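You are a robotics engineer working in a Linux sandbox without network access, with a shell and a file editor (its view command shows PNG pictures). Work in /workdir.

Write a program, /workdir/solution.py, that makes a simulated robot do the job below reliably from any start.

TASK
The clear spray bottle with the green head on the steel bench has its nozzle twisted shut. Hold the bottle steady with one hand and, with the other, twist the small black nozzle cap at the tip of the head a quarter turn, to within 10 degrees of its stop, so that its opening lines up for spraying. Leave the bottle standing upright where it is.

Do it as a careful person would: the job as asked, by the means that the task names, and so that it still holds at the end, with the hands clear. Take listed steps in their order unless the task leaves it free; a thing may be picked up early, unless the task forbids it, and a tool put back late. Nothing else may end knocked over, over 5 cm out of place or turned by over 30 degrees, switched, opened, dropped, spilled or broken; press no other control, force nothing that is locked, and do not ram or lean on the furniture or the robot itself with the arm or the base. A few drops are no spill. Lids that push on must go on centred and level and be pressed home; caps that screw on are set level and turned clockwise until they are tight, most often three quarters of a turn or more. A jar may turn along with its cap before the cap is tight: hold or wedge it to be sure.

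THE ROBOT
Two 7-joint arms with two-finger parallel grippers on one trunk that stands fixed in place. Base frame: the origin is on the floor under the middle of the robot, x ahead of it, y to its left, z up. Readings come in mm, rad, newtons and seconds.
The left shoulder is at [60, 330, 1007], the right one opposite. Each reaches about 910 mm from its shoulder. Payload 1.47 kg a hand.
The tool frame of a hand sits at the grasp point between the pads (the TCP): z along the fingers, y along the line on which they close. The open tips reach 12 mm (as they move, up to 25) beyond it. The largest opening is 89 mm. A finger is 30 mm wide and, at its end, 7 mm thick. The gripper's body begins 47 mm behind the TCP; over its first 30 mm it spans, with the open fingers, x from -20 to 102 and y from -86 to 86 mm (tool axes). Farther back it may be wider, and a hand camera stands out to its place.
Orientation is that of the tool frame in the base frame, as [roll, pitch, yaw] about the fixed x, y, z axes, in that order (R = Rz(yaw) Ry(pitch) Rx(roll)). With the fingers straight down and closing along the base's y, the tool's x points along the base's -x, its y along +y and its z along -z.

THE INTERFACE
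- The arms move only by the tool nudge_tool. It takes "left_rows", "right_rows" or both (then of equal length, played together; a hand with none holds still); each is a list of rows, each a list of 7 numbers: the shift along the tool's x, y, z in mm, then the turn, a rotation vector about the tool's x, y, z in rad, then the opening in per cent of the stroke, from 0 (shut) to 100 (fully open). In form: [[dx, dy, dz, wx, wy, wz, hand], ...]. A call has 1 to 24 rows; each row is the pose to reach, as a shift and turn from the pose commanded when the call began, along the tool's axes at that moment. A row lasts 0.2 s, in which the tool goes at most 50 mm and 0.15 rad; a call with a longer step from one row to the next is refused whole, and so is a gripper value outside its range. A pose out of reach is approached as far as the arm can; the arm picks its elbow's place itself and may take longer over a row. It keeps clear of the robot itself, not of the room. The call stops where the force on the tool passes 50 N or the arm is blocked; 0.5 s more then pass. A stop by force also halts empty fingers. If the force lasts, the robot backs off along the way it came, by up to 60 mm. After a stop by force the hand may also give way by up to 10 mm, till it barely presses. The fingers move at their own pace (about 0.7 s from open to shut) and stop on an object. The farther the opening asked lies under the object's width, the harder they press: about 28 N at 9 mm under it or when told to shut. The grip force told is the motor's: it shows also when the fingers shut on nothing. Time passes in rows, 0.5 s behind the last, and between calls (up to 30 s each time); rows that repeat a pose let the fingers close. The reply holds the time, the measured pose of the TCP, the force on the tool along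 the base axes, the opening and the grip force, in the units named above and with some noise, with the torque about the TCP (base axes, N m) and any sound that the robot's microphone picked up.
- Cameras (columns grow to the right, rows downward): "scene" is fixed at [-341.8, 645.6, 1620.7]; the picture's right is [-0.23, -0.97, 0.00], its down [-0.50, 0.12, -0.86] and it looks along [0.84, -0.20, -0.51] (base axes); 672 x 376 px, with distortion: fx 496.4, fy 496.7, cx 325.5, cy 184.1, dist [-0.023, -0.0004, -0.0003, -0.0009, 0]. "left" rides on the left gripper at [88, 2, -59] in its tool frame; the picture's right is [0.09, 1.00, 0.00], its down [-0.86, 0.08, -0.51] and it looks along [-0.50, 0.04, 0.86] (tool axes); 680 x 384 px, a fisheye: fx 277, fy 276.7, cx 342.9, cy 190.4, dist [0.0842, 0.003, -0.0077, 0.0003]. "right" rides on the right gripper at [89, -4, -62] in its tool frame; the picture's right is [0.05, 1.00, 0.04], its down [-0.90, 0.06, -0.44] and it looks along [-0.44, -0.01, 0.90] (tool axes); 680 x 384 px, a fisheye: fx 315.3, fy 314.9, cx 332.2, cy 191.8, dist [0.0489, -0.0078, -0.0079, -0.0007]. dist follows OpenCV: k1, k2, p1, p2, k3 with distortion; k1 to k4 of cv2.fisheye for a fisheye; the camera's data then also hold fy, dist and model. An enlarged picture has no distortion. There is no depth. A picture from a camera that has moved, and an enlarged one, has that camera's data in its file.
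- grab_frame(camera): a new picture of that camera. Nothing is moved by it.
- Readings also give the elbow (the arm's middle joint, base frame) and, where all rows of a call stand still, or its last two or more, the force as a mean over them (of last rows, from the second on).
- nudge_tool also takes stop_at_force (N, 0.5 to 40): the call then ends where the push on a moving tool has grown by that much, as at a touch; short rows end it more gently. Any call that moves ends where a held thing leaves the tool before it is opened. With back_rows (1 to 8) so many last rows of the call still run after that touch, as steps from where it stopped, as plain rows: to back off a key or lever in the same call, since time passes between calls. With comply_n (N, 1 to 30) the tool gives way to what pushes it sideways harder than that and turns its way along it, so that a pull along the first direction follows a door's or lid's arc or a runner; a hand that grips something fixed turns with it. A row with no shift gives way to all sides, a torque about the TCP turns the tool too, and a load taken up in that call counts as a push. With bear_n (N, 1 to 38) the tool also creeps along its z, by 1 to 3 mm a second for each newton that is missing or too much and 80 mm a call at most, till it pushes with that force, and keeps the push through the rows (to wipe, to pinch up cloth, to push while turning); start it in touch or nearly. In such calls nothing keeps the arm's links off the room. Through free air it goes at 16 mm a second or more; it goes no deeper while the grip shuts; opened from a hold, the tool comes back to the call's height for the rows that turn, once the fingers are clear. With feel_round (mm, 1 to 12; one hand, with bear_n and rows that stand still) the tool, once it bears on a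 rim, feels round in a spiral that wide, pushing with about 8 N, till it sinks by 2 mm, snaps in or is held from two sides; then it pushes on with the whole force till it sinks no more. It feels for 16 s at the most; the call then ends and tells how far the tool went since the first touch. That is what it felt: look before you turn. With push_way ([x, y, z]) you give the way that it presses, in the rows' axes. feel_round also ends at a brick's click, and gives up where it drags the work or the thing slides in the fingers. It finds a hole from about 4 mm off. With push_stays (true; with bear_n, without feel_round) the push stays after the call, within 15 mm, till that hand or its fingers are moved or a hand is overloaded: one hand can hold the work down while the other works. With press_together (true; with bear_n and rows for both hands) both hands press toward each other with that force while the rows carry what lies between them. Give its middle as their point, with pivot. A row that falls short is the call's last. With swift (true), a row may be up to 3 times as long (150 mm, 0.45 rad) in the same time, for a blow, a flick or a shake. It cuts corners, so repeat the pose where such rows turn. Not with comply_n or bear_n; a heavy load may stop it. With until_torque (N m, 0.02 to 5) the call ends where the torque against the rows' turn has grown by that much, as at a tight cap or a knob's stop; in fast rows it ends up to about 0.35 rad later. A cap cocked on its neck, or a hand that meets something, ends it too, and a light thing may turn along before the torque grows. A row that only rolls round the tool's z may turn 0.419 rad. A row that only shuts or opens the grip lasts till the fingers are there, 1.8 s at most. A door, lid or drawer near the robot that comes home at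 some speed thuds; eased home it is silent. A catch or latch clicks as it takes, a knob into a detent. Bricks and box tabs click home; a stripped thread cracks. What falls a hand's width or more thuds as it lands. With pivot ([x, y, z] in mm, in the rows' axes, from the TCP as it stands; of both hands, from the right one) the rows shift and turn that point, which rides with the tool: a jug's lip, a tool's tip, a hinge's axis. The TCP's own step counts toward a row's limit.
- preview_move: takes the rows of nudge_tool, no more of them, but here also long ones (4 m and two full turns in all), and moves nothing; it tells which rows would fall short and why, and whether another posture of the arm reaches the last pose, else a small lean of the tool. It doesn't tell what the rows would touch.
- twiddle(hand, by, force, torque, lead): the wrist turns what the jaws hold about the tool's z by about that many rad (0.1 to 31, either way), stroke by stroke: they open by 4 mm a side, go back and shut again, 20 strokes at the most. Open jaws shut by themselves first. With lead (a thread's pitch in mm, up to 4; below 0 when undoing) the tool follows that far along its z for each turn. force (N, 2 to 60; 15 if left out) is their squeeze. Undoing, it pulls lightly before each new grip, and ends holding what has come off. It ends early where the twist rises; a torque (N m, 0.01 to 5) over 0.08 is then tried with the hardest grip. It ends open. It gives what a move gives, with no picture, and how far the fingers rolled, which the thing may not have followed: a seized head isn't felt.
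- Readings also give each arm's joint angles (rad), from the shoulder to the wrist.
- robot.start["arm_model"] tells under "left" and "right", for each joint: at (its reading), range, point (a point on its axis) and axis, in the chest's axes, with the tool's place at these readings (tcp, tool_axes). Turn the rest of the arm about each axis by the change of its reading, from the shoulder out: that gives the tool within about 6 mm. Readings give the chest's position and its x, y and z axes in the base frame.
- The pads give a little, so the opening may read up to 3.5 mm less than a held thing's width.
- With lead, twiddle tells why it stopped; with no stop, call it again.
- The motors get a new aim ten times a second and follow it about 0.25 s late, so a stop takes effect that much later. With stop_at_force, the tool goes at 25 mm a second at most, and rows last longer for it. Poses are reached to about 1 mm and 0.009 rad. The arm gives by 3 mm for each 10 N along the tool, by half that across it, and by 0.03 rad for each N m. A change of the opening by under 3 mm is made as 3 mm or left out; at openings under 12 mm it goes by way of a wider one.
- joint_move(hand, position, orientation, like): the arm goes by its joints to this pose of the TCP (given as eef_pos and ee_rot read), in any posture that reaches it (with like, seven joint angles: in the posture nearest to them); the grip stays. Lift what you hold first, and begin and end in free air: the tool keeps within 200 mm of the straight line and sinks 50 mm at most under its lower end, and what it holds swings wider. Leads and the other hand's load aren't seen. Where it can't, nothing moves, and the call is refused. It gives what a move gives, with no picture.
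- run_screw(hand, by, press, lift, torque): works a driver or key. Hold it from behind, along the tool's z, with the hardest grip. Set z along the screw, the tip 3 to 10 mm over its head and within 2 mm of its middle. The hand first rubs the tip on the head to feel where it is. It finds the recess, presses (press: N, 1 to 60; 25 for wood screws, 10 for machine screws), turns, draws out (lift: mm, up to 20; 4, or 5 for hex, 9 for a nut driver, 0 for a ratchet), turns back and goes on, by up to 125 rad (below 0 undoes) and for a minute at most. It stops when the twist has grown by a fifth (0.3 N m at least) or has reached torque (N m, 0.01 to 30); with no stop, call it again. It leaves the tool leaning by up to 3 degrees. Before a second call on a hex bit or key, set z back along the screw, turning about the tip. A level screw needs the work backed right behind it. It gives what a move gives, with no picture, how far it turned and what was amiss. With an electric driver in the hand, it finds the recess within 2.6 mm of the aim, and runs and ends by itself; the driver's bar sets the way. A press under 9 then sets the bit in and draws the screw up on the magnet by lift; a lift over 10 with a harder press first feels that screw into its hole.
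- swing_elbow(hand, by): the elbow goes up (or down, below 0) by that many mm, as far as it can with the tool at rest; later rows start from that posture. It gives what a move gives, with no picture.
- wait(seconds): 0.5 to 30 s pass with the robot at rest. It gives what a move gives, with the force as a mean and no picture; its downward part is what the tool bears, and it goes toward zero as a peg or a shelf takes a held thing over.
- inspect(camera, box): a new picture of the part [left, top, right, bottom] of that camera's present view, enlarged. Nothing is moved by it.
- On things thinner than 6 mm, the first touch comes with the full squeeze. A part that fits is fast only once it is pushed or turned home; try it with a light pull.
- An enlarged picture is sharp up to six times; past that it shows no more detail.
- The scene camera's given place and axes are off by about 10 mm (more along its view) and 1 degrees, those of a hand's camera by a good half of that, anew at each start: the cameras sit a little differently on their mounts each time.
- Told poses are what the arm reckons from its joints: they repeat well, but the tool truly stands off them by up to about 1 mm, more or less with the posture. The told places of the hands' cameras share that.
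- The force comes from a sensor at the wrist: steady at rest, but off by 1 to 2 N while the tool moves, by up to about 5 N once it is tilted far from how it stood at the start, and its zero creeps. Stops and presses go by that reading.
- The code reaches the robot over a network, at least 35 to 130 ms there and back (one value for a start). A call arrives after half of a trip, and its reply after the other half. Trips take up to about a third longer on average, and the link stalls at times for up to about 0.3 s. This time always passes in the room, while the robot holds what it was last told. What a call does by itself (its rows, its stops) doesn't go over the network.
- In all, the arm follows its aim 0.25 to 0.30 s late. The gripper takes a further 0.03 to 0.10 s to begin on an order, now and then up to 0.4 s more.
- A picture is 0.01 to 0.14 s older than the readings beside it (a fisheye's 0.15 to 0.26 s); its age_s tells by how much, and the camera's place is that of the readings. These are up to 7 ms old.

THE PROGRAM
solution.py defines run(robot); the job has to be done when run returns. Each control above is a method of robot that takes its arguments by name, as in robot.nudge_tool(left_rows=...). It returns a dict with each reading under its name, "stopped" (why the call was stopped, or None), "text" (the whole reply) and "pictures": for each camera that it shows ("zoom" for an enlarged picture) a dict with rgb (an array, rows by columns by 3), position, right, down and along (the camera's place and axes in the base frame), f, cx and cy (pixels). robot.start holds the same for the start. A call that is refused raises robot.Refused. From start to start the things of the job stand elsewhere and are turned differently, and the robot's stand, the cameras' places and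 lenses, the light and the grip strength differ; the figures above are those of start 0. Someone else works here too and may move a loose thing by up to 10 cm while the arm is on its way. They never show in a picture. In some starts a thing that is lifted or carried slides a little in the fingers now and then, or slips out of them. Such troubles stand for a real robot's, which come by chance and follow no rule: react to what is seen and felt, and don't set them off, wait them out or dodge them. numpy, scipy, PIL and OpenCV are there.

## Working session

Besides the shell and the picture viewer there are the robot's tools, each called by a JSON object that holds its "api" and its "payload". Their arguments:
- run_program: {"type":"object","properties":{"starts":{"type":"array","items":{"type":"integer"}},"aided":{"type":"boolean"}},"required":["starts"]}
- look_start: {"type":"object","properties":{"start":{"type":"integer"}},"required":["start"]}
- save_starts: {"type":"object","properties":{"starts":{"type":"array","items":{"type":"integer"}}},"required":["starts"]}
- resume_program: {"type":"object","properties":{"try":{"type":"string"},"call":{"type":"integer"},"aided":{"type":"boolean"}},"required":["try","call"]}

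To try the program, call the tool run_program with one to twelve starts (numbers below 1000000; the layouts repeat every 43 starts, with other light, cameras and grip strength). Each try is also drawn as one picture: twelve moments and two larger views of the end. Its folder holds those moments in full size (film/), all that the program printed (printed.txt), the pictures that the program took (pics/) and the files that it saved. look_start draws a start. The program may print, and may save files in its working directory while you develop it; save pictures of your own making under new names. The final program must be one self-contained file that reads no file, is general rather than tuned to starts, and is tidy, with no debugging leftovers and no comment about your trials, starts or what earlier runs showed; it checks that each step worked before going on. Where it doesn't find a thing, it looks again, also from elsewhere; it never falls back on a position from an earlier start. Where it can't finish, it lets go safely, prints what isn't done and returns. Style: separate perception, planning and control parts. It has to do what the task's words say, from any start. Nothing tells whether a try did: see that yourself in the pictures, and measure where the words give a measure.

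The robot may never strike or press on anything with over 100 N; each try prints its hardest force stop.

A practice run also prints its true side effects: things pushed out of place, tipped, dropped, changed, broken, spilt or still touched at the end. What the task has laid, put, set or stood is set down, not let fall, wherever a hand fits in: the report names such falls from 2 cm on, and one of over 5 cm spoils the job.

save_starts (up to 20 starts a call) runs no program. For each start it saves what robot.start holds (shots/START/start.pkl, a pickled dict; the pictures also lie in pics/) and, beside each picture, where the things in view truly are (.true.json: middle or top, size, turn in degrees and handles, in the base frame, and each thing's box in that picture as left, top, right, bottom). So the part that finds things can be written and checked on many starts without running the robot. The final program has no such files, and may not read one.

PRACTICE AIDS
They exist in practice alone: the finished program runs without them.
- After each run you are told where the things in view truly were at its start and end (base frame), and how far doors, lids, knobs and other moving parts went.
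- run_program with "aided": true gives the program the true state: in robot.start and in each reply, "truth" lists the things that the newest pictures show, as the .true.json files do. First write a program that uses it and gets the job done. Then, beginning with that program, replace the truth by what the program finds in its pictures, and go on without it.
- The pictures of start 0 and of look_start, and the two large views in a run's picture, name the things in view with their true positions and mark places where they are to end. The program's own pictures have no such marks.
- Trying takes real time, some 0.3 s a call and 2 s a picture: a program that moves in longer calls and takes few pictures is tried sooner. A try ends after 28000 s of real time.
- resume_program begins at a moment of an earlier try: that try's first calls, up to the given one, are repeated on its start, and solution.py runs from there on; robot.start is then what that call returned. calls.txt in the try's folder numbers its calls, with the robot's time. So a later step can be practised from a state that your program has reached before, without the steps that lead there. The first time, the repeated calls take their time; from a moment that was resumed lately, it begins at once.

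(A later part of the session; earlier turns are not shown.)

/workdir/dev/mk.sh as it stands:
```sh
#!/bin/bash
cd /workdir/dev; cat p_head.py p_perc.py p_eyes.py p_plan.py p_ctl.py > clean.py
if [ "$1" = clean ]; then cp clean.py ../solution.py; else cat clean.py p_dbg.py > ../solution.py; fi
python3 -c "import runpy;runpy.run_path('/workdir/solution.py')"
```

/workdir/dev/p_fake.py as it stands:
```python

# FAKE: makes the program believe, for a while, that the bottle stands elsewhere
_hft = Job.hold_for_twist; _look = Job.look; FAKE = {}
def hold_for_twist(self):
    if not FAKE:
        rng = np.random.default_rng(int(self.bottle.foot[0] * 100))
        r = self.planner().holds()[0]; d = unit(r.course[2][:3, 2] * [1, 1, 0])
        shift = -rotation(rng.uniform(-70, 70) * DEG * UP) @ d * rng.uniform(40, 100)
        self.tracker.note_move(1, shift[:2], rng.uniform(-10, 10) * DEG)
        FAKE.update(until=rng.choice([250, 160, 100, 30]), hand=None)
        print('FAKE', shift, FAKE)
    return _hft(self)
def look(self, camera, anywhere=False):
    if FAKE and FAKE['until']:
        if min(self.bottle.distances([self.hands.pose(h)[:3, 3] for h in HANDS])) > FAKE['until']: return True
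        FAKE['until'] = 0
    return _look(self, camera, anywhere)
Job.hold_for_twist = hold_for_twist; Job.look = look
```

View /workdir/runs/030_start65/film.png

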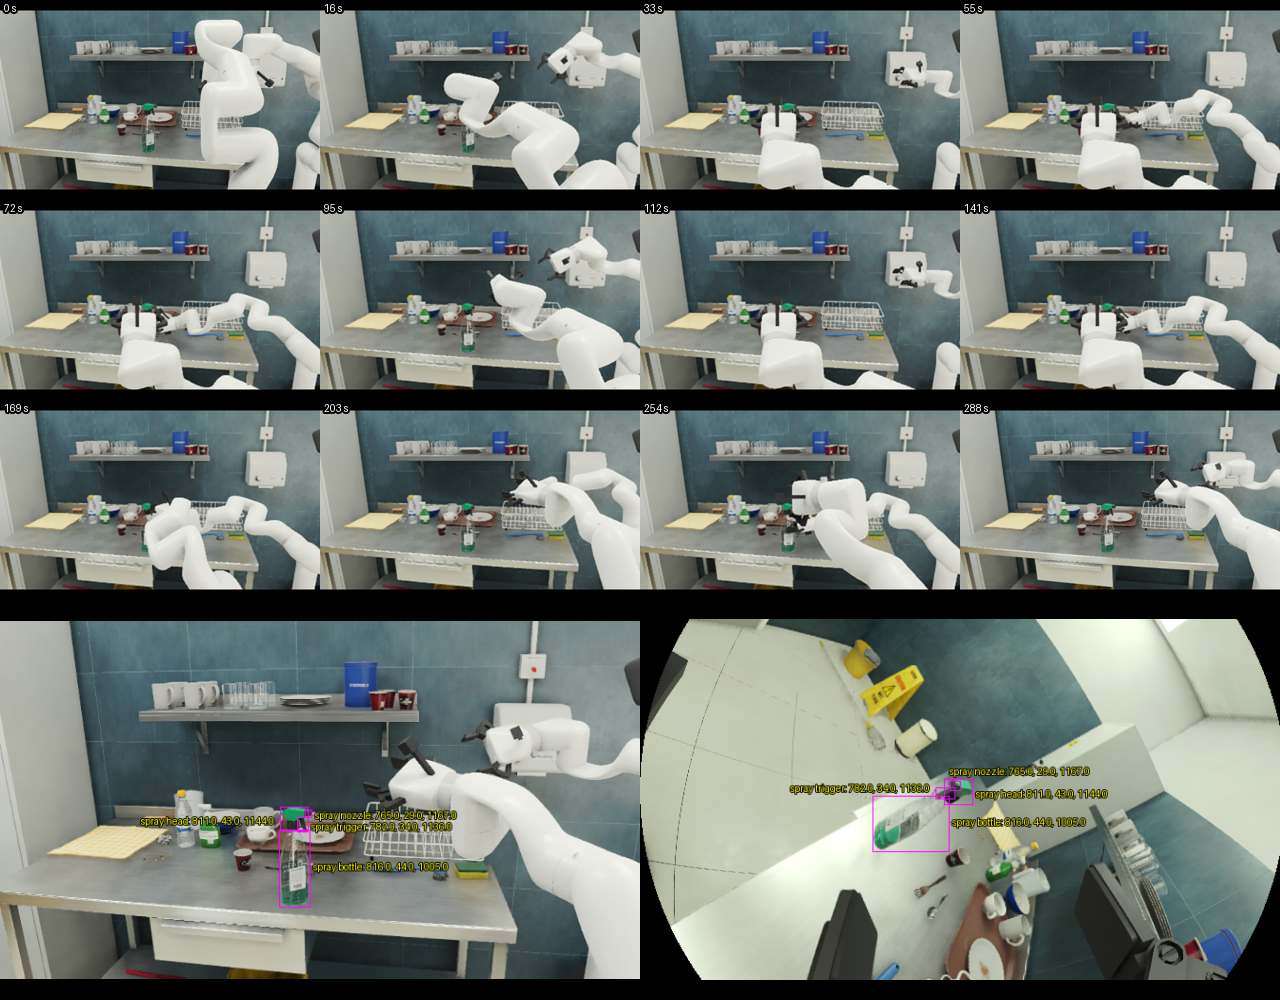

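```bash
cd /workdir/dev && sed -i "s/> FAKE\['until'\]: return True/> FAKE['until']: return Sighting(1.0, None, None)/" p_fake.py && ./mk.sh && cat p_fake.py >> ../solution.py && tail -8 ../solution.py
```

```text
        print('FAKE', shift, FAKE)
    return _hft(self)
def look(self, camera, anywhere=False):
    if FAKE and FAKE['until']:
        if min(self.bottle.distances([self.hands.pose(h)[:3, 3] for h in HANDS])) > FAKE['until']: return Sighting(1.0, None, None)
        FAKE['until'] = 0
    return _look(self, camera, anywhere)
Job.hold_for_twist = hold_for_twist; Job.look = look
```

{"api": "run_program", "payload": {"starts": [524,531,537,541,546,550,553,557], "aided": true}}

```text
start 524: the program ran to its end; ended at 198 s after 197 calls; force stops 0; side effects: none; picture: runs/031_start524/film.png
truly, at the start (base frame, mm): spray bottle middle [559.0, -30.0, 1041.0], turned -8.0 degrees; spray nozzle middle [535.0, 20.0, 1209.0], turned to 0.0 degrees (shut 0.0, open 90.0); spray trigger middle [543.0, 3.0, 1178.0], turned to -0.0 degrees (shut 0.0, open 20.0); spray head middle [556.0, -25.0, 1186.0], turned -8.0 degrees
truly, at the end (base frame, mm): spray bottle middle [559.0, -30.0, 1041.0], turned -8.0 degrees; spray nozzle middle [535.0, 20.0, 1209.0], turned to 89.9 degrees (shut 0.0, open 90.0); spray head middle [557.0, -25.0, 1186.0], turned -8.0 degrees; spray trigger middle [543.0, 3.0, 1178.0], turned to -0.0 degrees (shut 0.0, open 20.0)
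truly, parts that move: spray nozzle turns from 0 (shut) to 90 (open) degrees: 0 at the start, 0 to 89.9 on the way, 89.9 at the end; spray trigger turns from 0 (shut) to 20 (open) degrees: -0 at the start, -0 to -0 on the way, -0 at the end
FAKE [-88.16  31.     0.  ] {'until': np.int64(100), 'hand': None}
Trying again: the bottle is not seen where it was.
TWISTED 90.4 True

start 531: the program ran to its end; ended at 198 s after 207 calls; force stops 0; side effects: none; picture: runs/031_start531/film.png
truly, at the start (base frame, mm): spray bottle middle [755.0, 68.0, 1042.0], turned 95.0 degrees; spray nozzle middle [713.0, 33.0, 1208.0], turned to 0.0 degrees (shut 0.0, open 90.0)
truly, at the end (base frame, mm): spray bottle middle [755.0, 68.0, 1042.0], turned 98.0 degrees; spray nozzle middle [714.0, 32.0, 1208.0], turned to 89.8 degrees (shut 0.0, open 90.0); spray trigger middle [728.0, 44.0, 1177.0], turned to -0.0 degrees (shut 0.0, open 20.0); spray head middle [750.0, 64.0, 1185.0], turned 98.0 degrees
truly, parts that move: spray nozzle turns from 0 (shut) to 90 (open) degrees: 0 at the start, 0 to 89.9 on the way, 89.8 at the end; spray trigger turns from 0 (shut) to 20 (open) degrees: -0 at the start, -0 to -0 on the way, -0 at the end; dryer start button slides from 0 (shut) to 4 (open) mm: -0 at the start, -0 to -0 on the way, -0 at the end; steel bench drawer slides from 0 (shut) to 645 (open) mm: 0 at the start, 0 to 0 on the way, 0 at the end
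FAKE [65.07 42.81  0.  ] {'until': np.int64(30), 'hand': None}
Trying again: the bottle does not sit in the grip.
TWISTED 90.5 True

start 537: the program ran to its end; ended at 174 s after 168 calls; force stops 0; side effects: none; picture: runs/031_start537/film.png
truly, at the start (base frame, mm): spray bottle middle [786.0, -15.0, 919.0], turned 10.0 degrees; spray nozzle middle [753.0, 20.0, 1064.0], turned to 0.0 degrees (shut 0.0, open 90.0)
truly, at the end (base frame, mm): spray bottle middle [787.0, -16.0, 919.0], turned 10.0 degrees; spray nozzle middle [753.0, 18.0, 1064.0], turned to 90.0 degrees (shut 0.0, open 90.0)
truly, parts that move: spray nozzle turns from 0 (shut) to 90 (open) degrees: 0 at the start, 0 to 90 on the way, 90 at the end; dryer start button slides from 0 (shut) to 4 (open) mm: -0 at the start, -0 to -0 on the way, -0 at the end; spray trigger turns from 0 (shut) to 20 (open) degrees: -0 at the start, -0 to -0 on the way, -0 at the end; steel bench drawer slides from 0 (shut) to 567 (open) mm: 0 at the start, 0 to 0 on the way, 0 at the end
FAKE [-14.84 -39.84   0.  ] {'until': np.int64(250), 'hand': None}
Trying again: the bottle is not seen where it was.
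TWISTED 90.3 True

start 541: the program ran to its end; ended at 173 s after 177 calls; force stops 0; side effects: none; picture: runs/031_start541/film.png
truly, at the start (base frame, mm): spray bottle middle [634.0, -121.0, 1050.0], turned 34.0 degrees; spray nozzle middle [583.0, -100.0, 1217.0], turned to 0.0 degrees (shut 0.0, open 90.0); spray trigger middle [600.0, -107.0, 1186.0], turned to -0.0 degrees (shut 0.0, open 20.0); spray head middle [629.0, -119.0, 1194.0], turned 34.0 degrees
truly, at the end (base frame, mm): spray bottle middle [634.0, -119.0, 1050.0], turned 34.0 degrees; spray nozzle middle [583.0, -98.0, 1217.0], turned to 90.0 degrees (shut 0.0, open 90.0); spray head middle [629.0, -117.0, 1194.0], turned 34.0 degrees; spray trigger middle [601.0, -105.0, 1186.0], turned to -0.0 degrees (shut 0.0, open 20.0)
truly, parts that move: spray nozzle turns from 0 (shut) to 90 (open) degrees: 0 at the start, 0 to 90 on the way, 90 at the end; spray trigger turns from 0 (shut) to 20 (open) degrees: -0 at the start, -0 to -0 on the way, -0 at the end
FAKE [ -8.18 -51.61   0.  ] {'until': np.int64(160), 'hand': None}
Trying again: the bottle is not seen where it was.
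TWISTED 90.0 True

start 546: the program ran to its end; ended at 189 s after 195 calls; force stops 0; side effects: none; picture: runs/031_start546/film.png
truly, at the start (base frame, mm): spray bottle middle [611.0, -127.0, 932.0], turned 87.0 degrees; spray nozzle middle [569.0, -152.0, 1081.0], turned to 0.0 degrees (shut 0.0, open 90.0); spray head middle [607.0, -130.0, 1060.0], turned 87.0 degrees; spray trigger middle [583.0, -143.0, 1053.0], turned to -0.0 degrees (shut 0.0, open 20.0)
truly, at the end (base frame, mm): spray bottle middle [614.0, -121.0, 932.0], turned 88.0 degrees; spray nozzle middle [573.0, -147.0, 1081.0], turned to 90.0 degrees (shut 0.0, open 90.0); spray head middle [610.0, -124.0, 1060.0], turned 88.0 degrees; spray trigger middle [587.0, -138.0, 1053.0], turned to -0.0 degrees (shut 0.0, open 20.0)
truly, parts that move: spray nozzle turns from 0 (shut) to 90 (open) degrees: 0 at the start, 0 to 90 on the way, 90 at the end; spray trigger turns from 0 (shut) to 20 (open) degrees: -0 at the start, -0 to -0 on the way, -0 at the end; dryer start button slides from 0 (shut) to 4 (open) mm: -0 at the start, -0 to -0 on the way, -0 at the end
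FAKE [ 31.9  -29.34   0.  ] {'until': np.int64(30), 'hand': None}
Trying again: the bottle is not seen where it was.
TWISTED 90.1 True

start 550: the program ran to its end; ended at 208 s after 193 calls; force stops 0; side effects: none; picture: runs/031_start550/film.png
truly, at the start (base frame, mm): spray bottle middle [699.0, -94.0, 902.0], turned 2.0 degrees; spray nozzle middle [671.0, -55.0, 1047.0], turned to 0.0 degrees (shut 0.0, open 90.0); spray head middle [696.0, -90.0, 1027.0], turned 2.0 degrees; spray trigger middle [681.0, -68.0, 1020.0], turned to -0.0 degrees (shut 0.0, open 20.0)
truly, at the end (base frame, mm): spray bottle middle [699.0, -93.0, 902.0], turned 2.0 degrees; spray nozzle middle [671.0, -54.0, 1047.0], turned to 90.0 degrees (shut 0.0, open 90.0); spray head middle [696.0, -89.0, 1027.0], turned 2.0 degrees; spray trigger middle [681.0, -67.0, 1020.0], turned to -0.0 degrees (shut 0.0, open 20.0)
truly, parts that move: spray nozzle turns from 0 (shut) to 90 (open) degrees: 0 at the start, 0 to 90 on the way, 90 at the end; spray trigger turns from 0 (shut) to 20 (open) degrees: -0 at the start, -0 to -0 on the way, -0 at the end; dryer start button slides from 0 (shut) to 4 (open) mm: -0 at the start, -0 to -0 on the way, -0 at the end; steel bench drawer slides from 0 (shut) to 565 (open) mm: 0 at the start, 0 to 0 on the way, 0 at the end
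FAKE [-80.22  42.74   0.  ] {'until': np.int64(30), 'hand': None}
Trying again: the bottle is not seen where it was.
TWISTED 90.6 True

start 553: the program ran to its end; ended at 154 s after 165 calls; force stops 0; side effects: none; picture: runs/031_start553/film.png
truly, at the start (base frame, mm): spray bottle middle [644.0, 81.0, 1032.0], turned 50.0 degrees; spray nozzle middle [590.0, 87.0, 1197.0], turned to 0.0 degrees (shut 0.0, open 90.0); spray trigger middle [609.0, 85.0, 1166.0], turned to -0.0 degrees (shut 0.0, open 20.0); spray head middle [639.0, 82.0, 1174.0], turned 50.0 degrees
truly, at the end (base frame, mm): spray bottle middle [644.0, 81.0, 1032.0], turned 50.0 degrees; spray nozzle middle [590.0, 86.0, 1197.0], turned to 89.6 degrees (shut 0.0, open 90.0); spray trigger middle [608.0, 85.0, 1166.0], turned to -0.0 degrees (shut 0.0, open 20.0); spray head middle [638.0, 82.0, 1174.0], turned 50.0 degrees
truly, parts that move: spray nozzle turns from 0 (shut) to 90 (open) degrees: 0 at the start, 0 to 89.6 on the way, 89.6 at the end; spray trigger turns from 0 (shut) to 20 (open) degrees: -0 at the start, -0 to -0 on the way, -0 at the end
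FAKE [-71.08  22.45   0.  ] {'until': np.int64(250), 'hand': None}
Trying again: the bottle is not seen where it was.
TWISTED 90.4 True

start 557: the program ran to its end; ended at 184 s after 188 calls; force stops 0; side effects: none; picture: runs/031_start557/film.png
truly, at the start (base frame, mm): spray bottle middle [587.0, -13.0, 1012.0], turned 17.0 degrees; spray nozzle middle [545.0, 21.0, 1175.0], turned to 0.0 degrees (shut 0.0, open 90.0); spray trigger middle [559.0, 10.0, 1145.0], turned to -0.0 degrees (shut 0.0, open 20.0); spray head middle [582.0, -9.0, 1153.0], turned 17.0 degrees
truly, at the end (base frame, mm): spray bottle middle [587.0, -13.0, 1012.0], turned 17.0 degrees; spray nozzle middle [545.0, 21.0, 1175.0], turned to 90.0 degrees (shut 0.0, open 90.0); spray head middle [583.0, -9.0, 1153.0], turned 17.0 degrees; spray trigger middle [560.0, 10.0, 1145.0], turned to -0.0 degrees (shut 0.0, open 20.0)
truly, parts that move: spray nozzle turns from 0 (shut) to 90 (open) degrees: 0 at the start, 0 to 90 on the way, 90 at the end; spray trigger turns from 0 (shut) to 20 (open) degrees: -0 at the start, -0 to -0 on the way, -0 at the end
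FAKE [ -7.73 -90.23   0.  ] {'until': np.int64(160), 'hand': None}
Trying again: the bottle is not seen where it was.
TWISTED 90.0 True
```

```bash
cd /workdir/dev && ./mk.sh clean && cmp clean.py ../solution.py && grep -n -i -e debug -e fake -e truth -e pickle -e 'open(' ../solution.py; wc -l ../solution.py; ls ../runs | grep -E 'start10(4[5-9]|[5-9])'
```

```text
1377 ../solution.py
023_start105
023_start108
```

{"api": "run_program", "payload": {"starts": [1045,1046,1047,1048,1049,1050,1051,1052,1053,1054,1055,1056]}}

```text
start 1045: the program ran to its end; ended at 161 s after 160 calls; force stops 0; side effects: none; picture: runs/032_start1045/film.png
truly, at the start (base frame, mm): spray bottle middle [654.0, -106.0, 918.0], turned 27.0 degrees; spray nozzle middle [612.0, -83.0, 1064.0], turned to 0.0 degrees (shut 0.0, open 90.0); spray trigger middle [626.0, -91.0, 1037.0], turned to -0.0 degrees (shut 0.0, open 20.0); spray head middle [650.0, -104.0, 1044.0], turned 27.0 degrees
truly, at the end (base frame, mm): spray bottle middle [654.0, -106.0, 918.0], turned 27.0 degrees; spray nozzle middle [612.0, -83.0, 1064.0], turned to 90.0 degrees (shut 0.0, open 90.0); spray head middle [650.0, -104.0, 1044.0], turned 27.0 degrees; spray trigger middle [627.0, -91.0, 1037.0], turned to -0.0 degrees (shut 0.0, open 20.0); clean paper cup middle [789.0, -513.0, 1309.0], turned -59.0 degrees
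truly, parts that move: spray nozzle turns from 0 (shut) to 90 (open) degrees: 0 at the start, 0 to 90 on the way, 90 at the end; spray trigger turns from 0 (shut) to 20 (open) degrees: -0 at the start, -0 to -0 on the way, -0 at the end; steel bench drawer slides from 0 (shut) to 567 (open) mm: 0 at the start, 0 to 0 on the way, 0 at the end

start 1046: the program ran to its end; ended at 148 s after 138 calls; force stops 0; side effects: none; picture: runs/032_start1046/film.png
truly, at the start (base frame, mm): spray bottle middle [823.0, 41.0, 931.0], turned 55.0 degrees; spray nozzle middle [773.0, 42.0, 1081.0], turned to 0.0 degrees (shut 0.0, open 90.0)
truly, at the end (base frame, mm): spray bottle middle [822.0, 42.0, 931.0], turned 55.0 degrees; spray nozzle middle [772.0, 42.0, 1081.0], turned to 89.9 degrees (shut 0.0, open 90.0); clean paper cup middle [815.0, -429.0, 1334.0], turned -54.0 degrees; clean paper cup middle [861.0, -382.0, 1334.0], turned -14.0 degrees
truly, parts that move: spray nozzle turns from 0 (shut) to 90 (open) degrees: 0 at the start, 0 to 89.9 on the way, 89.9 at the end; dryer start button slides from 0 (shut) to 4 (open) mm: -0 at the start, -0 to -0 on the way, -0 at the end; spray trigger turns from 0 (shut) to 20 (open) degrees: -0 at the start, -0 to -0 on the way, -0 at the end; steel bench drawer slides from 0 (shut) to 584 (open) mm: 0 at the start, 0 to 0 on the way, 0 at the end

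start 1047: the program ran to its end; ended at 138 s after 140 calls; force stops 0; side effects: none; picture: runs/032_start1047/film.png
truly, at the start (base frame, mm): spray bottle middle [755.0, 68.0, 1042.0], turned 95.0 degrees; spray nozzle middle [713.0, 33.0, 1208.0], turned to 0.0 degrees (shut 0.0, open 90.0)
truly, at the end (base frame, mm): spray bottle middle [755.0, 67.0, 1042.0], turned 95.0 degrees; spray nozzle middle [713.0, 32.0, 1208.0], turned to 90.0 degrees (shut 0.0, open 90.0); spray trigger middle [728.0, 44.0, 1177.0], turned to -0.0 degrees (shut 0.0, open 20.0); spray head middle [751.0, 63.0, 1185.0], turned 95.0 degrees
truly, parts that move: spray nozzle turns from 0 (shut) to 90 (open) degrees: 0 at the start, 0 to 90 on the way, 90 at the end; spray trigger turns from 0 (shut) to 20 (open) degrees: -0 at the start, -0 to -0 on the way, -0 at the end; steel bench drawer slides from 0 (shut) to 645 (open) mm: 0 at the start, 0 to 0 on the way, 0 at the end

start 1048: the program ran to its end; ended at 156 s after 160 calls; force stops 0; side effects: none; picture: runs/032_start1048/film.png
truly, at the start (base frame, mm): spray bottle middle [582.0, 18.0, 914.0], turned 100.0 degrees; spray nozzle middle [547.0, -15.0, 1062.0], turned to 0.0 degrees (shut 0.0, open 90.0); spray head middle [579.0, 15.0, 1041.0], turned 100.0 degrees; spray trigger middle [559.0, -4.0, 1034.0], turned to -0.0 degrees (shut 0.0, open 20.0)
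truly, at the end (base frame, mm): spray bottle middle [583.0, 19.0, 914.0], turned 100.0 degrees; spray nozzle middle [548.0, -15.0, 1062.0], turned to 89.9 degrees (shut 0.0, open 90.0); spray head middle [579.0, 15.0, 1041.0], turned 100.0 degrees; spray trigger middle [560.0, -3.0, 1034.0], turned to -0.0 degrees (shut 0.0, open 20.0); clean paper cup middle [850.0, -376.0, 1308.0], turned 32.0 degrees
truly, parts that move: spray nozzle turns from 0 (shut) to 90 (open) degrees: 0 at the start, 0 to 89.9 on the way, 89.9 at the end; spray trigger turns from 0 (shut) to 20 (open) degrees: -0 at the start, -0 to -0 on the way, -0 at the end; pump bottle of dish soap pump slides from 0 (shut) to 12 (open) mm: -0 at the start, -0 to -0 on the way, -0 at the end; steel bench drawer slides from 0 (shut) to 574 (open) mm: 0 at the start, 0 to 0 on the way, 0 at the end

start 1049: the program ran to its end; ended at 146 s after 154 calls; force stops 0; side effects: none; picture: runs/032_start1049/film.png
truly, at the start (base frame, mm): spray bottle middle [388.0, -176.0, 1013.0], turned 10.0 degrees; spray nozzle middle [351.0, -138.0, 1176.0], turned to 0.0 degrees (shut 0.0, open 90.0); spray head middle [385.0, -172.0, 1154.0], turned 10.0 degrees; spray trigger middle [364.0, -151.0, 1146.0], turned to -0.0 degrees (shut 0.0, open 20.0)
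truly, at the end (base frame, mm): spray bottle middle [389.0, -177.0, 1013.0], turned 10.0 degrees; spray nozzle middle [352.0, -138.0, 1176.0], turned to 89.7 degrees (shut 0.0, open 90.0); spray trigger middle [365.0, -151.0, 1146.0], turned to -0.0 degrees (shut 0.0, open 20.0); spray head middle [385.0, -173.0, 1154.0], turned 10.0 degrees; sponge middle [486.0, -406.0, 900.0]; dish brush middle [674.0, -252.0, 904.0], turned -131.0 degrees
truly, parts that move: spray nozzle turns from 0 (shut) to 90 (open) degrees: 0 at the start, 0 to 89.7 on the way, 89.7 at the end; spray trigger turns from 0 (shut) to 20 (open) degrees: -0 at the start, -0 to -0 on the way, -0 at the end; dryer start button slides from 0 (shut) to 4 (open) mm: -0 at the start, -0 to -0 on the way, -0 at the end

start 1050: the program ran to its end; ended at 143 s after 139 calls; force stops 0; side effects: none; picture: runs/032_start1050/film.png
truly, at the start (base frame, mm): spray bottle middle [764.0, 51.0, 1038.0], turned -24.0 degrees; spray nozzle middle [755.0, 105.0, 1202.0], turned to 0.0 degrees (shut 0.0, open 90.0)
truly, at the end (base frame, mm): spray bottle middle [766.0, 52.0, 1038.0], turned -24.0 degrees; spray nozzle middle [756.0, 106.0, 1202.0], turned to 90.0 degrees (shut 0.0, open 90.0); spray trigger middle [759.0, 87.0, 1172.0], turned to -0.0 degrees (shut 0.0, open 20.0); spray head middle [765.0, 58.0, 1180.0], turned -24.0 degrees
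truly, parts that move: spray nozzle turns from 0 (shut) to 90 (open) degrees: 0 at the start, 0 to 90 on the way, 90 at the end; spray trigger turns from 0 (shut) to 20 (open) degrees: -0 at the start, -0 to -0 on the way, -0 at the end; dryer start button slides from 0 (shut) to 4 (open) mm: -0 at the start, -0 to -0 on the way, -0 at the end; steel bench drawer slides from 0 (shut) to 640 (open) mm: 0 at the start, 0 to 0 on the way, 0 at the end

start 1051: the program ran to its end; ended at 159 s after 168 calls; force stops 0; side effects: none; picture: runs/032_start1051/film.png
truly, at the start (base frame, mm): spray bottle middle [703.0, -166.0, 928.0], turned -52.0 degrees; spray nozzle middle [718.0, -120.0, 1078.0], turned to 0.0 degrees (shut 0.0, open 90.0); spray head middle [704.0, -162.0, 1057.0], turned -52.0 degrees; spray trigger middle [713.0, -136.0, 1050.0], turned to -0.0 degrees (shut 0.0, open 20.0)
truly, at the end (base frame, mm): spray bottle middle [703.0, -167.0, 928.0], turned -52.0 degrees; spray nozzle middle [718.0, -121.0, 1078.0], turned to 90.0 degrees (shut 0.0, open 90.0); spray head middle [704.0, -162.0, 1057.0], turned -52.0 degrees; clean paper cup middle [791.0, -473.0, 1329.0], turned -60.0 degrees; spray trigger middle [713.0, -137.0, 1050.0], turned to -0.0 degrees (shut 0.0, open 20.0)
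truly, parts that move: spray nozzle turns from 0 (shut) to 90 (open) degrees: 0 at the start, 0 to 90 on the way, 90 at the end; spray trigger turns from 0 (shut) to 20 (open) degrees: -0 at the start, -0 to -0 on the way, -0 at the end; dryer start button slides from 0 (shut) to 4 (open) mm: -0 at the start, -0 to -0 on the way, -0 at the end; steel bench drawer slides from 0 (shut) to 582 (open) mm: 0 at the start, 0 to 0 on the way, 0 at the end

start 1052: the program ran to its end; ended at 129 s after 139 calls; force stops 0; side effects: none; picture: runs/032_start1052/film.png
truly, at the start (base frame, mm): spray bottle middle [680.0, 14.0, 1045.0], turned 58.0 degrees; spray nozzle middle [625.0, 12.0, 1211.0], turned to 0.0 degrees (shut 0.0, open 90.0); spray trigger middle [644.0, 13.0, 1180.0], turned to -0.0 degrees (shut 0.0, open 20.0); spray head middle [674.0, 14.0, 1188.0], turned 58.0 degrees
truly, at the end (base frame, mm): spray bottle middle [680.0, 14.0, 1045.0], turned 58.0 degrees; spray nozzle middle [626.0, 12.0, 1211.0], turned to 90.0 degrees (shut 0.0, open 90.0); spray trigger middle [644.0, 13.0, 1180.0], turned to -0.0 degrees (shut 0.0, open 20.0); spray head middle [675.0, 14.0, 1188.0], turned 58.0 degrees
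truly, parts that move: spray nozzle turns from 0 (shut) to 90 (open) degrees: 0 at the start, 0 to 90 on the way, 90 at the end; spray trigger turns from 0 (shut) to 20 (open) degrees: -0 at the start, -0 to -0 on the way, -0 at the end; dryer start button slides from 0 (shut) to 4 (open) mm: -0 at the start, -0 to -0 on the way, -0 at the end

start 1053: the program ran to its end; ended at 150 s after 148 calls; force stops 0; side effects: none; picture: runs/032_start1053/film.png
truly, at the start (base frame, mm): spray bottle middle [786.0, -15.0, 919.0], turned 10.0 degrees; spray nozzle middle [753.0, 20.0, 1064.0], turned to 0.0 degrees (shut 0.0, open 90.0)
truly, at the end (base frame, mm): spray bottle middle [788.0, -15.0, 919.0], turned 10.0 degrees; spray nozzle middle [755.0, 19.0, 1064.0], turned to 90.0 degrees (shut 0.0, open 90.0)
truly, parts that move: spray nozzle turns from 0 (shut) to 90 (open) degrees: 0 at the start, 0 to 90 on the way, 90 at the end; spray trigger turns from 0 (shut) to 20 (open) degrees: -0 at the start, -0 to -0 on the way, -0 at the end; dryer start button slides from 0 (shut) to 4 (open) mm: -0 at the start, -0 to -0 on the way, -0 at the end; steel bench drawer slides from 0 (shut) to 567 (open) mm: 0 at the start, 0 to 0 on the way, 0 at the end

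start 1054: the program ran to its end; ended at 305 s after 317 calls; force stops 0; side effects: none; picture: runs/032_start1054/film.png
truly, at the start (base frame, mm): spray bottle middle [812.0, 40.0, 1005.0], turned 78.0 degrees; spray nozzle middle [763.0, 20.0, 1167.0], turned to 0.0 degrees (shut 0.0, open 90.0)
truly, at the end (base frame, mm): spray bottle middle [813.0, 41.0, 1005.0], turned 77.0 degrees; spray nozzle middle [763.0, 22.0, 1167.0], turned to 89.9 degrees (shut 0.0, open 90.0); spray trigger middle [780.0, 29.0, 1136.0], turned to -0.0 degrees (shut 0.0, open 20.0); spray head middle [808.0, 39.0, 1144.0], turned 77.0 degrees
truly, parts that move: spray nozzle turns from 0 (shut) to 90 (open) degrees: 0 at the start, 0 to 89.9 on the way, 89.9 at the end; spray trigger turns from 0 (shut) to 20 (open) degrees: -0 at the start, -0 to -0 on the way, -0 at the end; steel bench drawer slides from 0 (shut) to 630 (open) mm: 0 at the start, 0 to 0 on the way, 0 at the end; dryer start button slides from 0 (shut) to 4 (open) mm: -0 at the start, -0 to -0 on the way, -0 at the end

start 1055: the program ran to its end; ended at 324 s after 375 calls; force stops 0; side effects: none; picture: runs/032_start1055/film.png
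truly, at the start (base frame, mm): spray bottle middle [769.0, 75.0, 948.0], turned -60.0 degrees; spray nozzle middle [791.0, 120.0, 1099.0], turned to 0.0 degrees (shut 0.0, open 90.0)
truly, at the end (base frame, mm): spray bottle middle [769.0, 75.0, 948.0], turned -61.0 degrees; spray nozzle middle [792.0, 119.0, 1099.0], turned to 90.0 degrees (shut 0.0, open 90.0)
truly, parts that move: spray nozzle turns from 0 (shut) to 90 (open) degrees: 0 at the start, 0 to 90 on the way, 90 at the end; spray trigger turns from 0 (shut) to 20 (open) degrees: -0 at the start, -0 to -0 on the way, -0 at the end; dryer start button slides from 0 (shut) to 4 (open) mm: -0 at the start, -0 to -0 on the way, -0 at the end; steel bench drawer slides from 0 (shut) to 588 (open) mm: 0 at the start, 0 to 0 on the way, 0 at the end

start 1056: the program ran to its end; ended at 148 s after 145 calls; force stops 0; side effects: none; picture: runs/032_start1056/film.png
truly, at the start (base frame, mm): spray bottle middle [663.0, -219.0, 909.0], turned 20.0 degrees; spray nozzle middle [624.0, -191.0, 1054.0], turned to 0.0 degrees (shut 0.0, open 90.0); spray trigger middle [637.0, -201.0, 1027.0], turned to -0.0 degrees (shut 0.0, open 20.0); spray head middle [659.0, -216.0, 1034.0], turned 20.0 degrees
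truly, at the end (base frame, mm): spray bottle middle [662.0, -218.0, 909.0], turned 20.0 degrees; spray nozzle middle [623.0, -190.0, 1054.0], turned to 89.9 degrees (shut 0.0, open 90.0); spray head middle [658.0, -215.0, 1034.0], turned 20.0 degrees; spray trigger middle [636.0, -200.0, 1027.0], turned to -0.0 degrees (shut 0.0, open 20.0)
truly, parts that move: spray nozzle turns from 0 (shut) to 90 (open) degrees: 0 at the start, 0 to 89.9 on the way, 89.9 at the end; spray trigger turns from 0 (shut) to 20 (open) degrees: -0 at the start, -0 to -0 on the way, -0 at the end; dryer start button slides from 0 (shut) to 4 (open) mm: -0 at the start, -0 to -0 on the way, -0 at the end
```

{"api": "run_program", "payload": {"starts": [1057,1058,1059,1060,1061,1062,1063,1064,1065,1066,1067,1068]}}

```text
start 1057: the program ran to its end; ended at 146 s after 155 calls; force stops 0; side effects: none; picture: runs/033_start1057/film.png
truly, at the start (base frame, mm): spray bottle middle [634.0, -120.0, 1050.0], turned 34.0 degrees; spray nozzle middle [583.0, -99.0, 1217.0], turned to 0.0 degrees (shut 0.0, open 90.0); spray trigger middle [600.0, -107.0, 1186.0], turned to -0.0 degrees (shut 0.0, open 20.0); spray head middle [629.0, -118.0, 1194.0], turned 34.0 degrees
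truly, at the end (base frame, mm): spray bottle middle [634.0, -119.0, 1050.0], turned 34.0 degrees; spray nozzle middle [582.0, -98.0, 1217.0], turned to 90.0 degrees (shut 0.0, open 90.0); spray trigger middle [600.0, -105.0, 1186.0], turned to -0.0 degrees (shut 0.0, open 20.0); spray head middle [628.0, -117.0, 1194.0], turned 34.0 degrees
truly, parts that move: spray nozzle turns from 0 (shut) to 90 (open) degrees: 0 at the start, 0 to 90 on the way, 90 at the end; spray trigger turns from 0 (shut) to 20 (open) degrees: -0 at the start, -0 to -0 on the way, -0 at the end

start 1058: the program ran to its end; ended at 142 s after 140 calls; force stops 0; side effects: none; picture: runs/033_start1058/film.png
truly, at the start (base frame, mm): spray bottle middle [731.0, 69.0, 923.0], turned -18.0 degrees; spray nozzle middle [718.0, 116.0, 1070.0], turned to 0.0 degrees (shut 0.0, open 90.0)
truly, at the end (base frame, mm): spray bottle middle [733.0, 70.0, 923.0], turned -18.0 degrees; spray nozzle middle [719.0, 116.0, 1070.0], turned to 90.0 degrees (shut 0.0, open 90.0); spray trigger middle [724.0, 100.0, 1042.0], turned to -0.0 degrees (shut 0.0, open 20.0); spray head middle [731.0, 75.0, 1050.0], turned -18.0 degrees
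truly, parts that move: spray nozzle turns from 0 (shut) to 90 (open) degrees: 0 at the start, 0 to 90 on the way, 90 at the end; spray trigger turns from 0 (shut) to 20 (open) degrees: -0 at the start, -0 to -0 on the way, -0 at the end; steel bench drawer slides from 0 (shut) to 574 (open) mm: 0 at the start, 0 to 0 on the way, 0 at the end

start 1059: the program ran to its end; ended at 154 s after 166 calls; force stops 0; side effects: none; picture: runs/033_start1059/film.png
truly, at the start (base frame, mm): spray bottle middle [819.0, -35.0, 903.0], turned -36.0 degrees; spray nozzle middle [821.0, 13.0, 1046.0], turned to 0.0 degrees (shut 0.0, open 90.0)
truly, at the end (base frame, mm): spray bottle middle [819.0, -36.0, 903.0], turned -37.0 degrees; spray nozzle middle [821.0, 12.0, 1046.0], turned to 89.9 degrees (shut 0.0, open 90.0)
truly, parts that move: spray nozzle turns from 0 (shut) to 90 (open) degrees: 0 at the start, 0 to 89.9 on the way, 89.9 at the end; dryer start button slides from 0 (shut) to 4 (open) mm: -0 at the start, -0 to -0 on the way, -0 at the end; spray trigger turns from 0 (shut) to 20 (open) degrees: -0 at the start, -0 to -0 on the way, -0 at the end; steel bench drawer slides from 0 (shut) to 560 (open) mm: 0 at the start, 0 to 0 on the way, 0 at the end

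start 1060: the program ran to its end; ended at 165 s after 171 calls; force stops 0; side effects: none; picture: runs/033_start1060/film.png
truly, at the start (base frame, mm): spray bottle middle [694.0, -99.0, 1006.0], turned -53.0 degrees; spray nozzle middle [711.0, -49.0, 1166.0], turned to 0.0 degrees (shut 0.0, open 90.0); spray head middle [696.0, -94.0, 1144.0], turned -53.0 degrees; spray trigger middle [706.0, -66.0, 1136.0], turned to -0.0 degrees (shut 0.0, open 20.0)
truly, at the end (base frame, mm): spray bottle middle [694.0, -99.0, 1006.0], turned -53.0 degrees; spray nozzle middle [710.0, -49.0, 1166.0], turned to 90.0 degrees (shut 0.0, open 90.0); spray head middle [695.0, -94.0, 1144.0], turned -53.0 degrees; spray trigger middle [705.0, -66.0, 1136.0], turned to -0.0 degrees (shut 0.0, open 20.0)
truly, parts that move: spray nozzle turns from 0 (shut) to 90 (open) degrees: 0 at the start, 0 to 90 on the way, 90 at the end; spray trigger turns from 0 (shut) to 20 (open) degrees: -0 at the start, -0 to -0 on the way, -0 at the end; dryer start button slides from 0 (shut) to 4 (open) mm: -0 at the start, -0 to -0 on the way, -0 at the end

start 1061: the program ran to its end; ended at 130 s after 135 calls; force stops 0; side effects: none; picture: runs/033_start1061/film.png
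truly, at the start (base frame, mm): spray bottle middle [729.0, -137.0, 920.0], turned 89.0 degrees; spray nozzle middle [689.0, -164.0, 1066.0], turned to 0.0 degrees (shut 0.0, open 90.0); spray trigger middle [702.0, -155.0, 1039.0], turned to -0.0 degrees (shut 0.0, open 20.0); spray head middle [725.0, -140.0, 1046.0], turned 89.0 degrees
truly, at the end (base frame, mm): spray bottle middle [730.0, -137.0, 920.0], turned 89.0 degrees; spray nozzle middle [690.0, -164.0, 1066.0], turned to 90.0 degrees (shut 0.0, open 90.0); clean paper cup middle [808.0, -476.0, 1313.0], turned -68.0 degrees; dryer start button middle [598.0, -776.0, 1124.0], slid to -0.0 (shut 0.0, open 4.0)
truly, parts that move: spray nozzle turns from 0 (shut) to 90 (open) degrees: 0 at the start, 0 to 90 on the way, 90 at the end; spray trigger turns from 0 (shut) to 20 (open) degrees: -0 at the start, -0 to -0 on the way, -0 at the end; steel bench drawer slides from 0 (shut) to 570 (open) mm: 0 at the start, 0 to 0 on the way, 0 at the end; dryer start button slides from 0 (shut) to 4 (open) mm: -0 at the start, -0 to -0 on the way, -0 at the end

start 1062: the program ran to its end; ended at 160 s after 177 calls; force stops 0; side effects: none; picture: runs/033_start1062/film.png
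truly, at the start (base frame, mm): spray bottle middle [611.0, -127.0, 932.0], turned 87.0 degrees; spray nozzle middle [569.0, -152.0, 1081.0], turned to 0.0 degrees (shut 0.0, open 90.0); spray head middle [607.0, -130.0, 1060.0], turned 87.0 degrees; spray trigger middle [583.0, -143.0, 1053.0], turned to -0.0 degrees (shut 0.0, open 20.0)
truly, at the end (base frame, mm): spray bottle middle [612.0, -127.0, 932.0], turned 87.0 degrees; spray nozzle middle [570.0, -152.0, 1081.0], turned to 89.9 degrees (shut 0.0, open 90.0); spray trigger middle [584.0, -144.0, 1053.0], turned to -0.0 degrees (shut 0.0, open 20.0); spray head middle [607.0, -130.0, 1060.0], turned 87.0 degrees
truly, parts that move: spray nozzle turns from 0 (shut) to 90 (open) degrees: 0 at the start, 0 to 89.9 on the way, 89.9 at the end; spray trigger turns from 0 (shut) to 20 (open) degrees: -0 at the start, -0 to -0 on the way, -0 at the end

start 1063: the program ran to its end; ended at 152 s after 141 calls; force stops 0; side effects: none; picture: runs/033_start1063/film.png
truly, at the start (base frame, mm): spray bottle middle [749.0, -25.0, 929.0], turned 75.0 degrees; spray nozzle middle [703.0, -41.0, 1077.0], turned to 0.0 degrees (shut 0.0, open 90.0)
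truly, at the end (base frame, mm): spray bottle middle [749.0, -25.0, 929.0], turned 76.0 degrees; spray nozzle middle [703.0, -41.0, 1077.0], turned to 90.0 degrees (shut 0.0, open 90.0); dryer start button middle [696.0, -661.0, 1135.0], slid to -0.0 (shut 0.0, open 4.0)
truly, parts that move: spray nozzle turns from 0 (shut) to 90 (open) degrees: 0 at the start, 0 to 90 on the way, 90 at the end; spray trigger turns from 0 (shut) to 20 (open) degrees: -0 at the start, -0 to -0 on the way, -0 at the end; dryer start button slides from 0 (shut) to 4 (open) mm: -0 at the start, -0 to -0 on the way, -0 at the end; dryer isolator turns from 0 (shut) to 44 (open) degrees: 44 at the start, 44 to 44 on the way, 44 at the end; steel bench drawer slides from 0 (shut) to 573 (open) mm: 0 at the start, 0 to 0 on the way, 0 at the end

start 1064: the program ran to its end; ended at 138 s after 139 calls; force stops 0; side effects: none; picture: runs/033_start1064/film.png
truly, at the start (base frame, mm): spray bottle middle [697.0, 17.0, 1037.0], turned -17.0 degrees; spray nozzle middle [680.0, 68.0, 1202.0], turned to 0.0 degrees (shut 0.0, open 90.0); spray head middle [695.0, 22.0, 1179.0], turned -17.0 degrees; spray trigger middle [686.0, 51.0, 1171.0], turned to -0.0 degrees (shut 0.0, open 20.0)
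truly, at the end (base frame, mm): spray bottle middle [697.0, 17.0, 1037.0], turned -16.0 degrees; spray nozzle middle [680.0, 69.0, 1202.0], turned to 89.7 degrees (shut 0.0, open 90.0); spray head middle [695.0, 22.0, 1179.0], turned -16.0 degrees; spray trigger middle [686.0, 51.0, 1171.0], turned to -0.0 degrees (shut 0.0, open 20.0)
truly, parts that move: spray nozzle turns from 0 (shut) to 90 (open) degrees: 0 at the start, 0 to 89.7 on the way, 89.7 at the end; spray trigger turns from 0 (shut) to 20 (open) degrees: -0 at the start, -0 to -0 on the way, -0 at the end; steel bench drawer slides from 0 (shut) to 642 (open) mm: 0 at the start, 0 to 0 on the way, 0 at the end

start 1065: the program ran to its end; ended at 133 s after 141 calls; force stops 0; side effects: none; picture: runs/033_start1065/film.png
truly, at the start (base frame, mm): spray bottle middle [727.0, -24.0, 1046.0], turned 37.0 degrees; spray nozzle middle [675.0, -6.0, 1212.0], turned to 0.0 degrees (shut 0.0, open 90.0); spray trigger middle [693.0, -12.0, 1181.0], turned to -0.0 degrees (shut 0.0, open 20.0); spray head middle [722.0, -22.0, 1189.0], turned 37.0 degrees
truly, at the end (base frame, mm): spray bottle middle [726.0, -22.0, 1046.0], turned 37.0 degrees; spray nozzle middle [674.0, -4.0, 1212.0], turned to 90.0 degrees (shut 0.0, open 90.0); spray trigger middle [692.0, -10.0, 1181.0], turned to -0.0 degrees (shut 0.0, open 20.0); spray head middle [721.0, -20.0, 1189.0], turned 37.0 degrees
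truly, parts that move: spray nozzle turns from 0 (shut) to 90 (open) degrees: 0 at the start, 0 to 90 on the way, 90 at the end; spray trigger turns from 0 (shut) to 20 (open) degrees: -0 at the start, -0 to -0 on the way, -0 at the end

start 1066: the program ran to its end; ended at 139 s after 143 calls; force stops 0; side effects: none; picture: runs/033_start1066/film.png
truly, at the start (base frame, mm): spray bottle middle [699.0, -94.0, 902.0], turned 2.0 degrees; spray nozzle middle [671.0, -55.0, 1047.0], turned to 0.0 degrees (shut 0.0, open 90.0); spray head middle [696.0, -90.0, 1027.0], turned 2.0 degrees; spray trigger middle [681.0, -68.0, 1020.0], turned to -0.0 degrees (shut 0.0, open 20.0)
truly, at the end (base frame, mm): spray bottle middle [699.0, -93.0, 902.0], turned 2.0 degrees; spray nozzle middle [671.0, -55.0, 1047.0], turned to 90.0 degrees (shut 0.0, open 90.0); spray head middle [696.0, -89.0, 1027.0], turned 2.0 degrees; spray trigger middle [680.0, -68.0, 1020.0], turned to -0.0 degrees (shut 0.0, open 20.0)
truly, parts that move: spray nozzle turns from 0 (shut) to 90 (open) degrees: 0 at the start, 0 to 90 on the way, 90 at the end; spray trigger turns from 0 (shut) to 20 (open) degrees: -0 at the start, -0 to -0 on the way, -0 at the end; dryer start button slides from 0 (shut) to 4 (open) mm: -0 at the start, -0 to -0 on the way, -0 at the end; steel bench drawer slides from 0 (shut) to 565 (open) mm: 0 at the start, 0 to 0 on the way, 0 at the end

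start 1067: the program ran to its end; ended at 135 s after 142 calls; force stops 0; side effects: none; picture: runs/033_start1067/film.png
truly, at the start (base frame, mm): spray bottle middle [741.0, 159.0, 920.0], turned 80.0 degrees; spray nozzle middle [697.0, 140.0, 1067.0], turned to 0.0 degrees (shut 0.0, open 90.0); spray trigger middle [712.0, 146.0, 1039.0], turned to -0.0 degrees (shut 0.0, open 20.0)
truly, at the end (base frame, mm): spray bottle middle [741.0, 159.0, 920.0], turned 80.0 degrees; spray nozzle middle [697.0, 140.0, 1067.0], turned to 89.9 degrees (shut 0.0, open 90.0); spray trigger middle [712.0, 146.0, 1039.0], turned to -0.0 degrees (shut 0.0, open 20.0); spray head middle [737.0, 157.0, 1047.0], turned 80.0 degrees
truly, parts that move: spray nozzle turns from 0 (shut) to 90 (open) degrees: 0 at the start, 0 to 89.9 on the way, 89.9 at the end; spray trigger turns from 0 (shut) to 20 (open) degrees: -0 at the start, -0 to -0 on the way, -0 at the end; steel bench drawer slides from 0 (shut) to 570 (open) mm: 0 at the start, 0 to 0 on the way, 0 at the end

start 1068: the program ran to its end; ended at 153 s after 143 calls; force stops 0; side effects: none; picture: runs/033_start1068/film.png
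truly, at the start (base frame, mm): spray bottle middle [589.0, -169.0, 915.0], turned 42.0 degrees; spray nozzle middle [543.0, -157.0, 1061.0], turned to 0.0 degrees (shut 0.0, open 90.0); spray trigger middle [559.0, -161.0, 1034.0], turned to -0.0 degrees (shut 0.0, open 20.0); spray head middle [585.0, -168.0, 1041.0], turned 42.0 degrees
truly, at the end (base frame, mm): spray bottle middle [589.0, -168.0, 915.0], turned 42.0 degrees; spray nozzle middle [543.0, -157.0, 1061.0], turned to 90.0 degrees (shut 0.0, open 90.0); spray head middle [585.0, -167.0, 1041.0], turned 42.0 degrees; spray trigger middle [559.0, -161.0, 1034.0], turned to -0.0 degrees (shut 0.0, open 20.0)
truly, parts that move: spray nozzle turns from 0 (shut) to 90 (open) degrees: 0 at the start, 0 to 90 on the way, 90 at the end; spray trigger turns from 0 (shut) to 20 (open) degrees: -0 at the start, -0 to -0 on the way, -0 at the end; dryer start button slides from 0 (shut) to 4 (open) mm: -0 at the start, -0 to -0 on the way, -0 at the end
```

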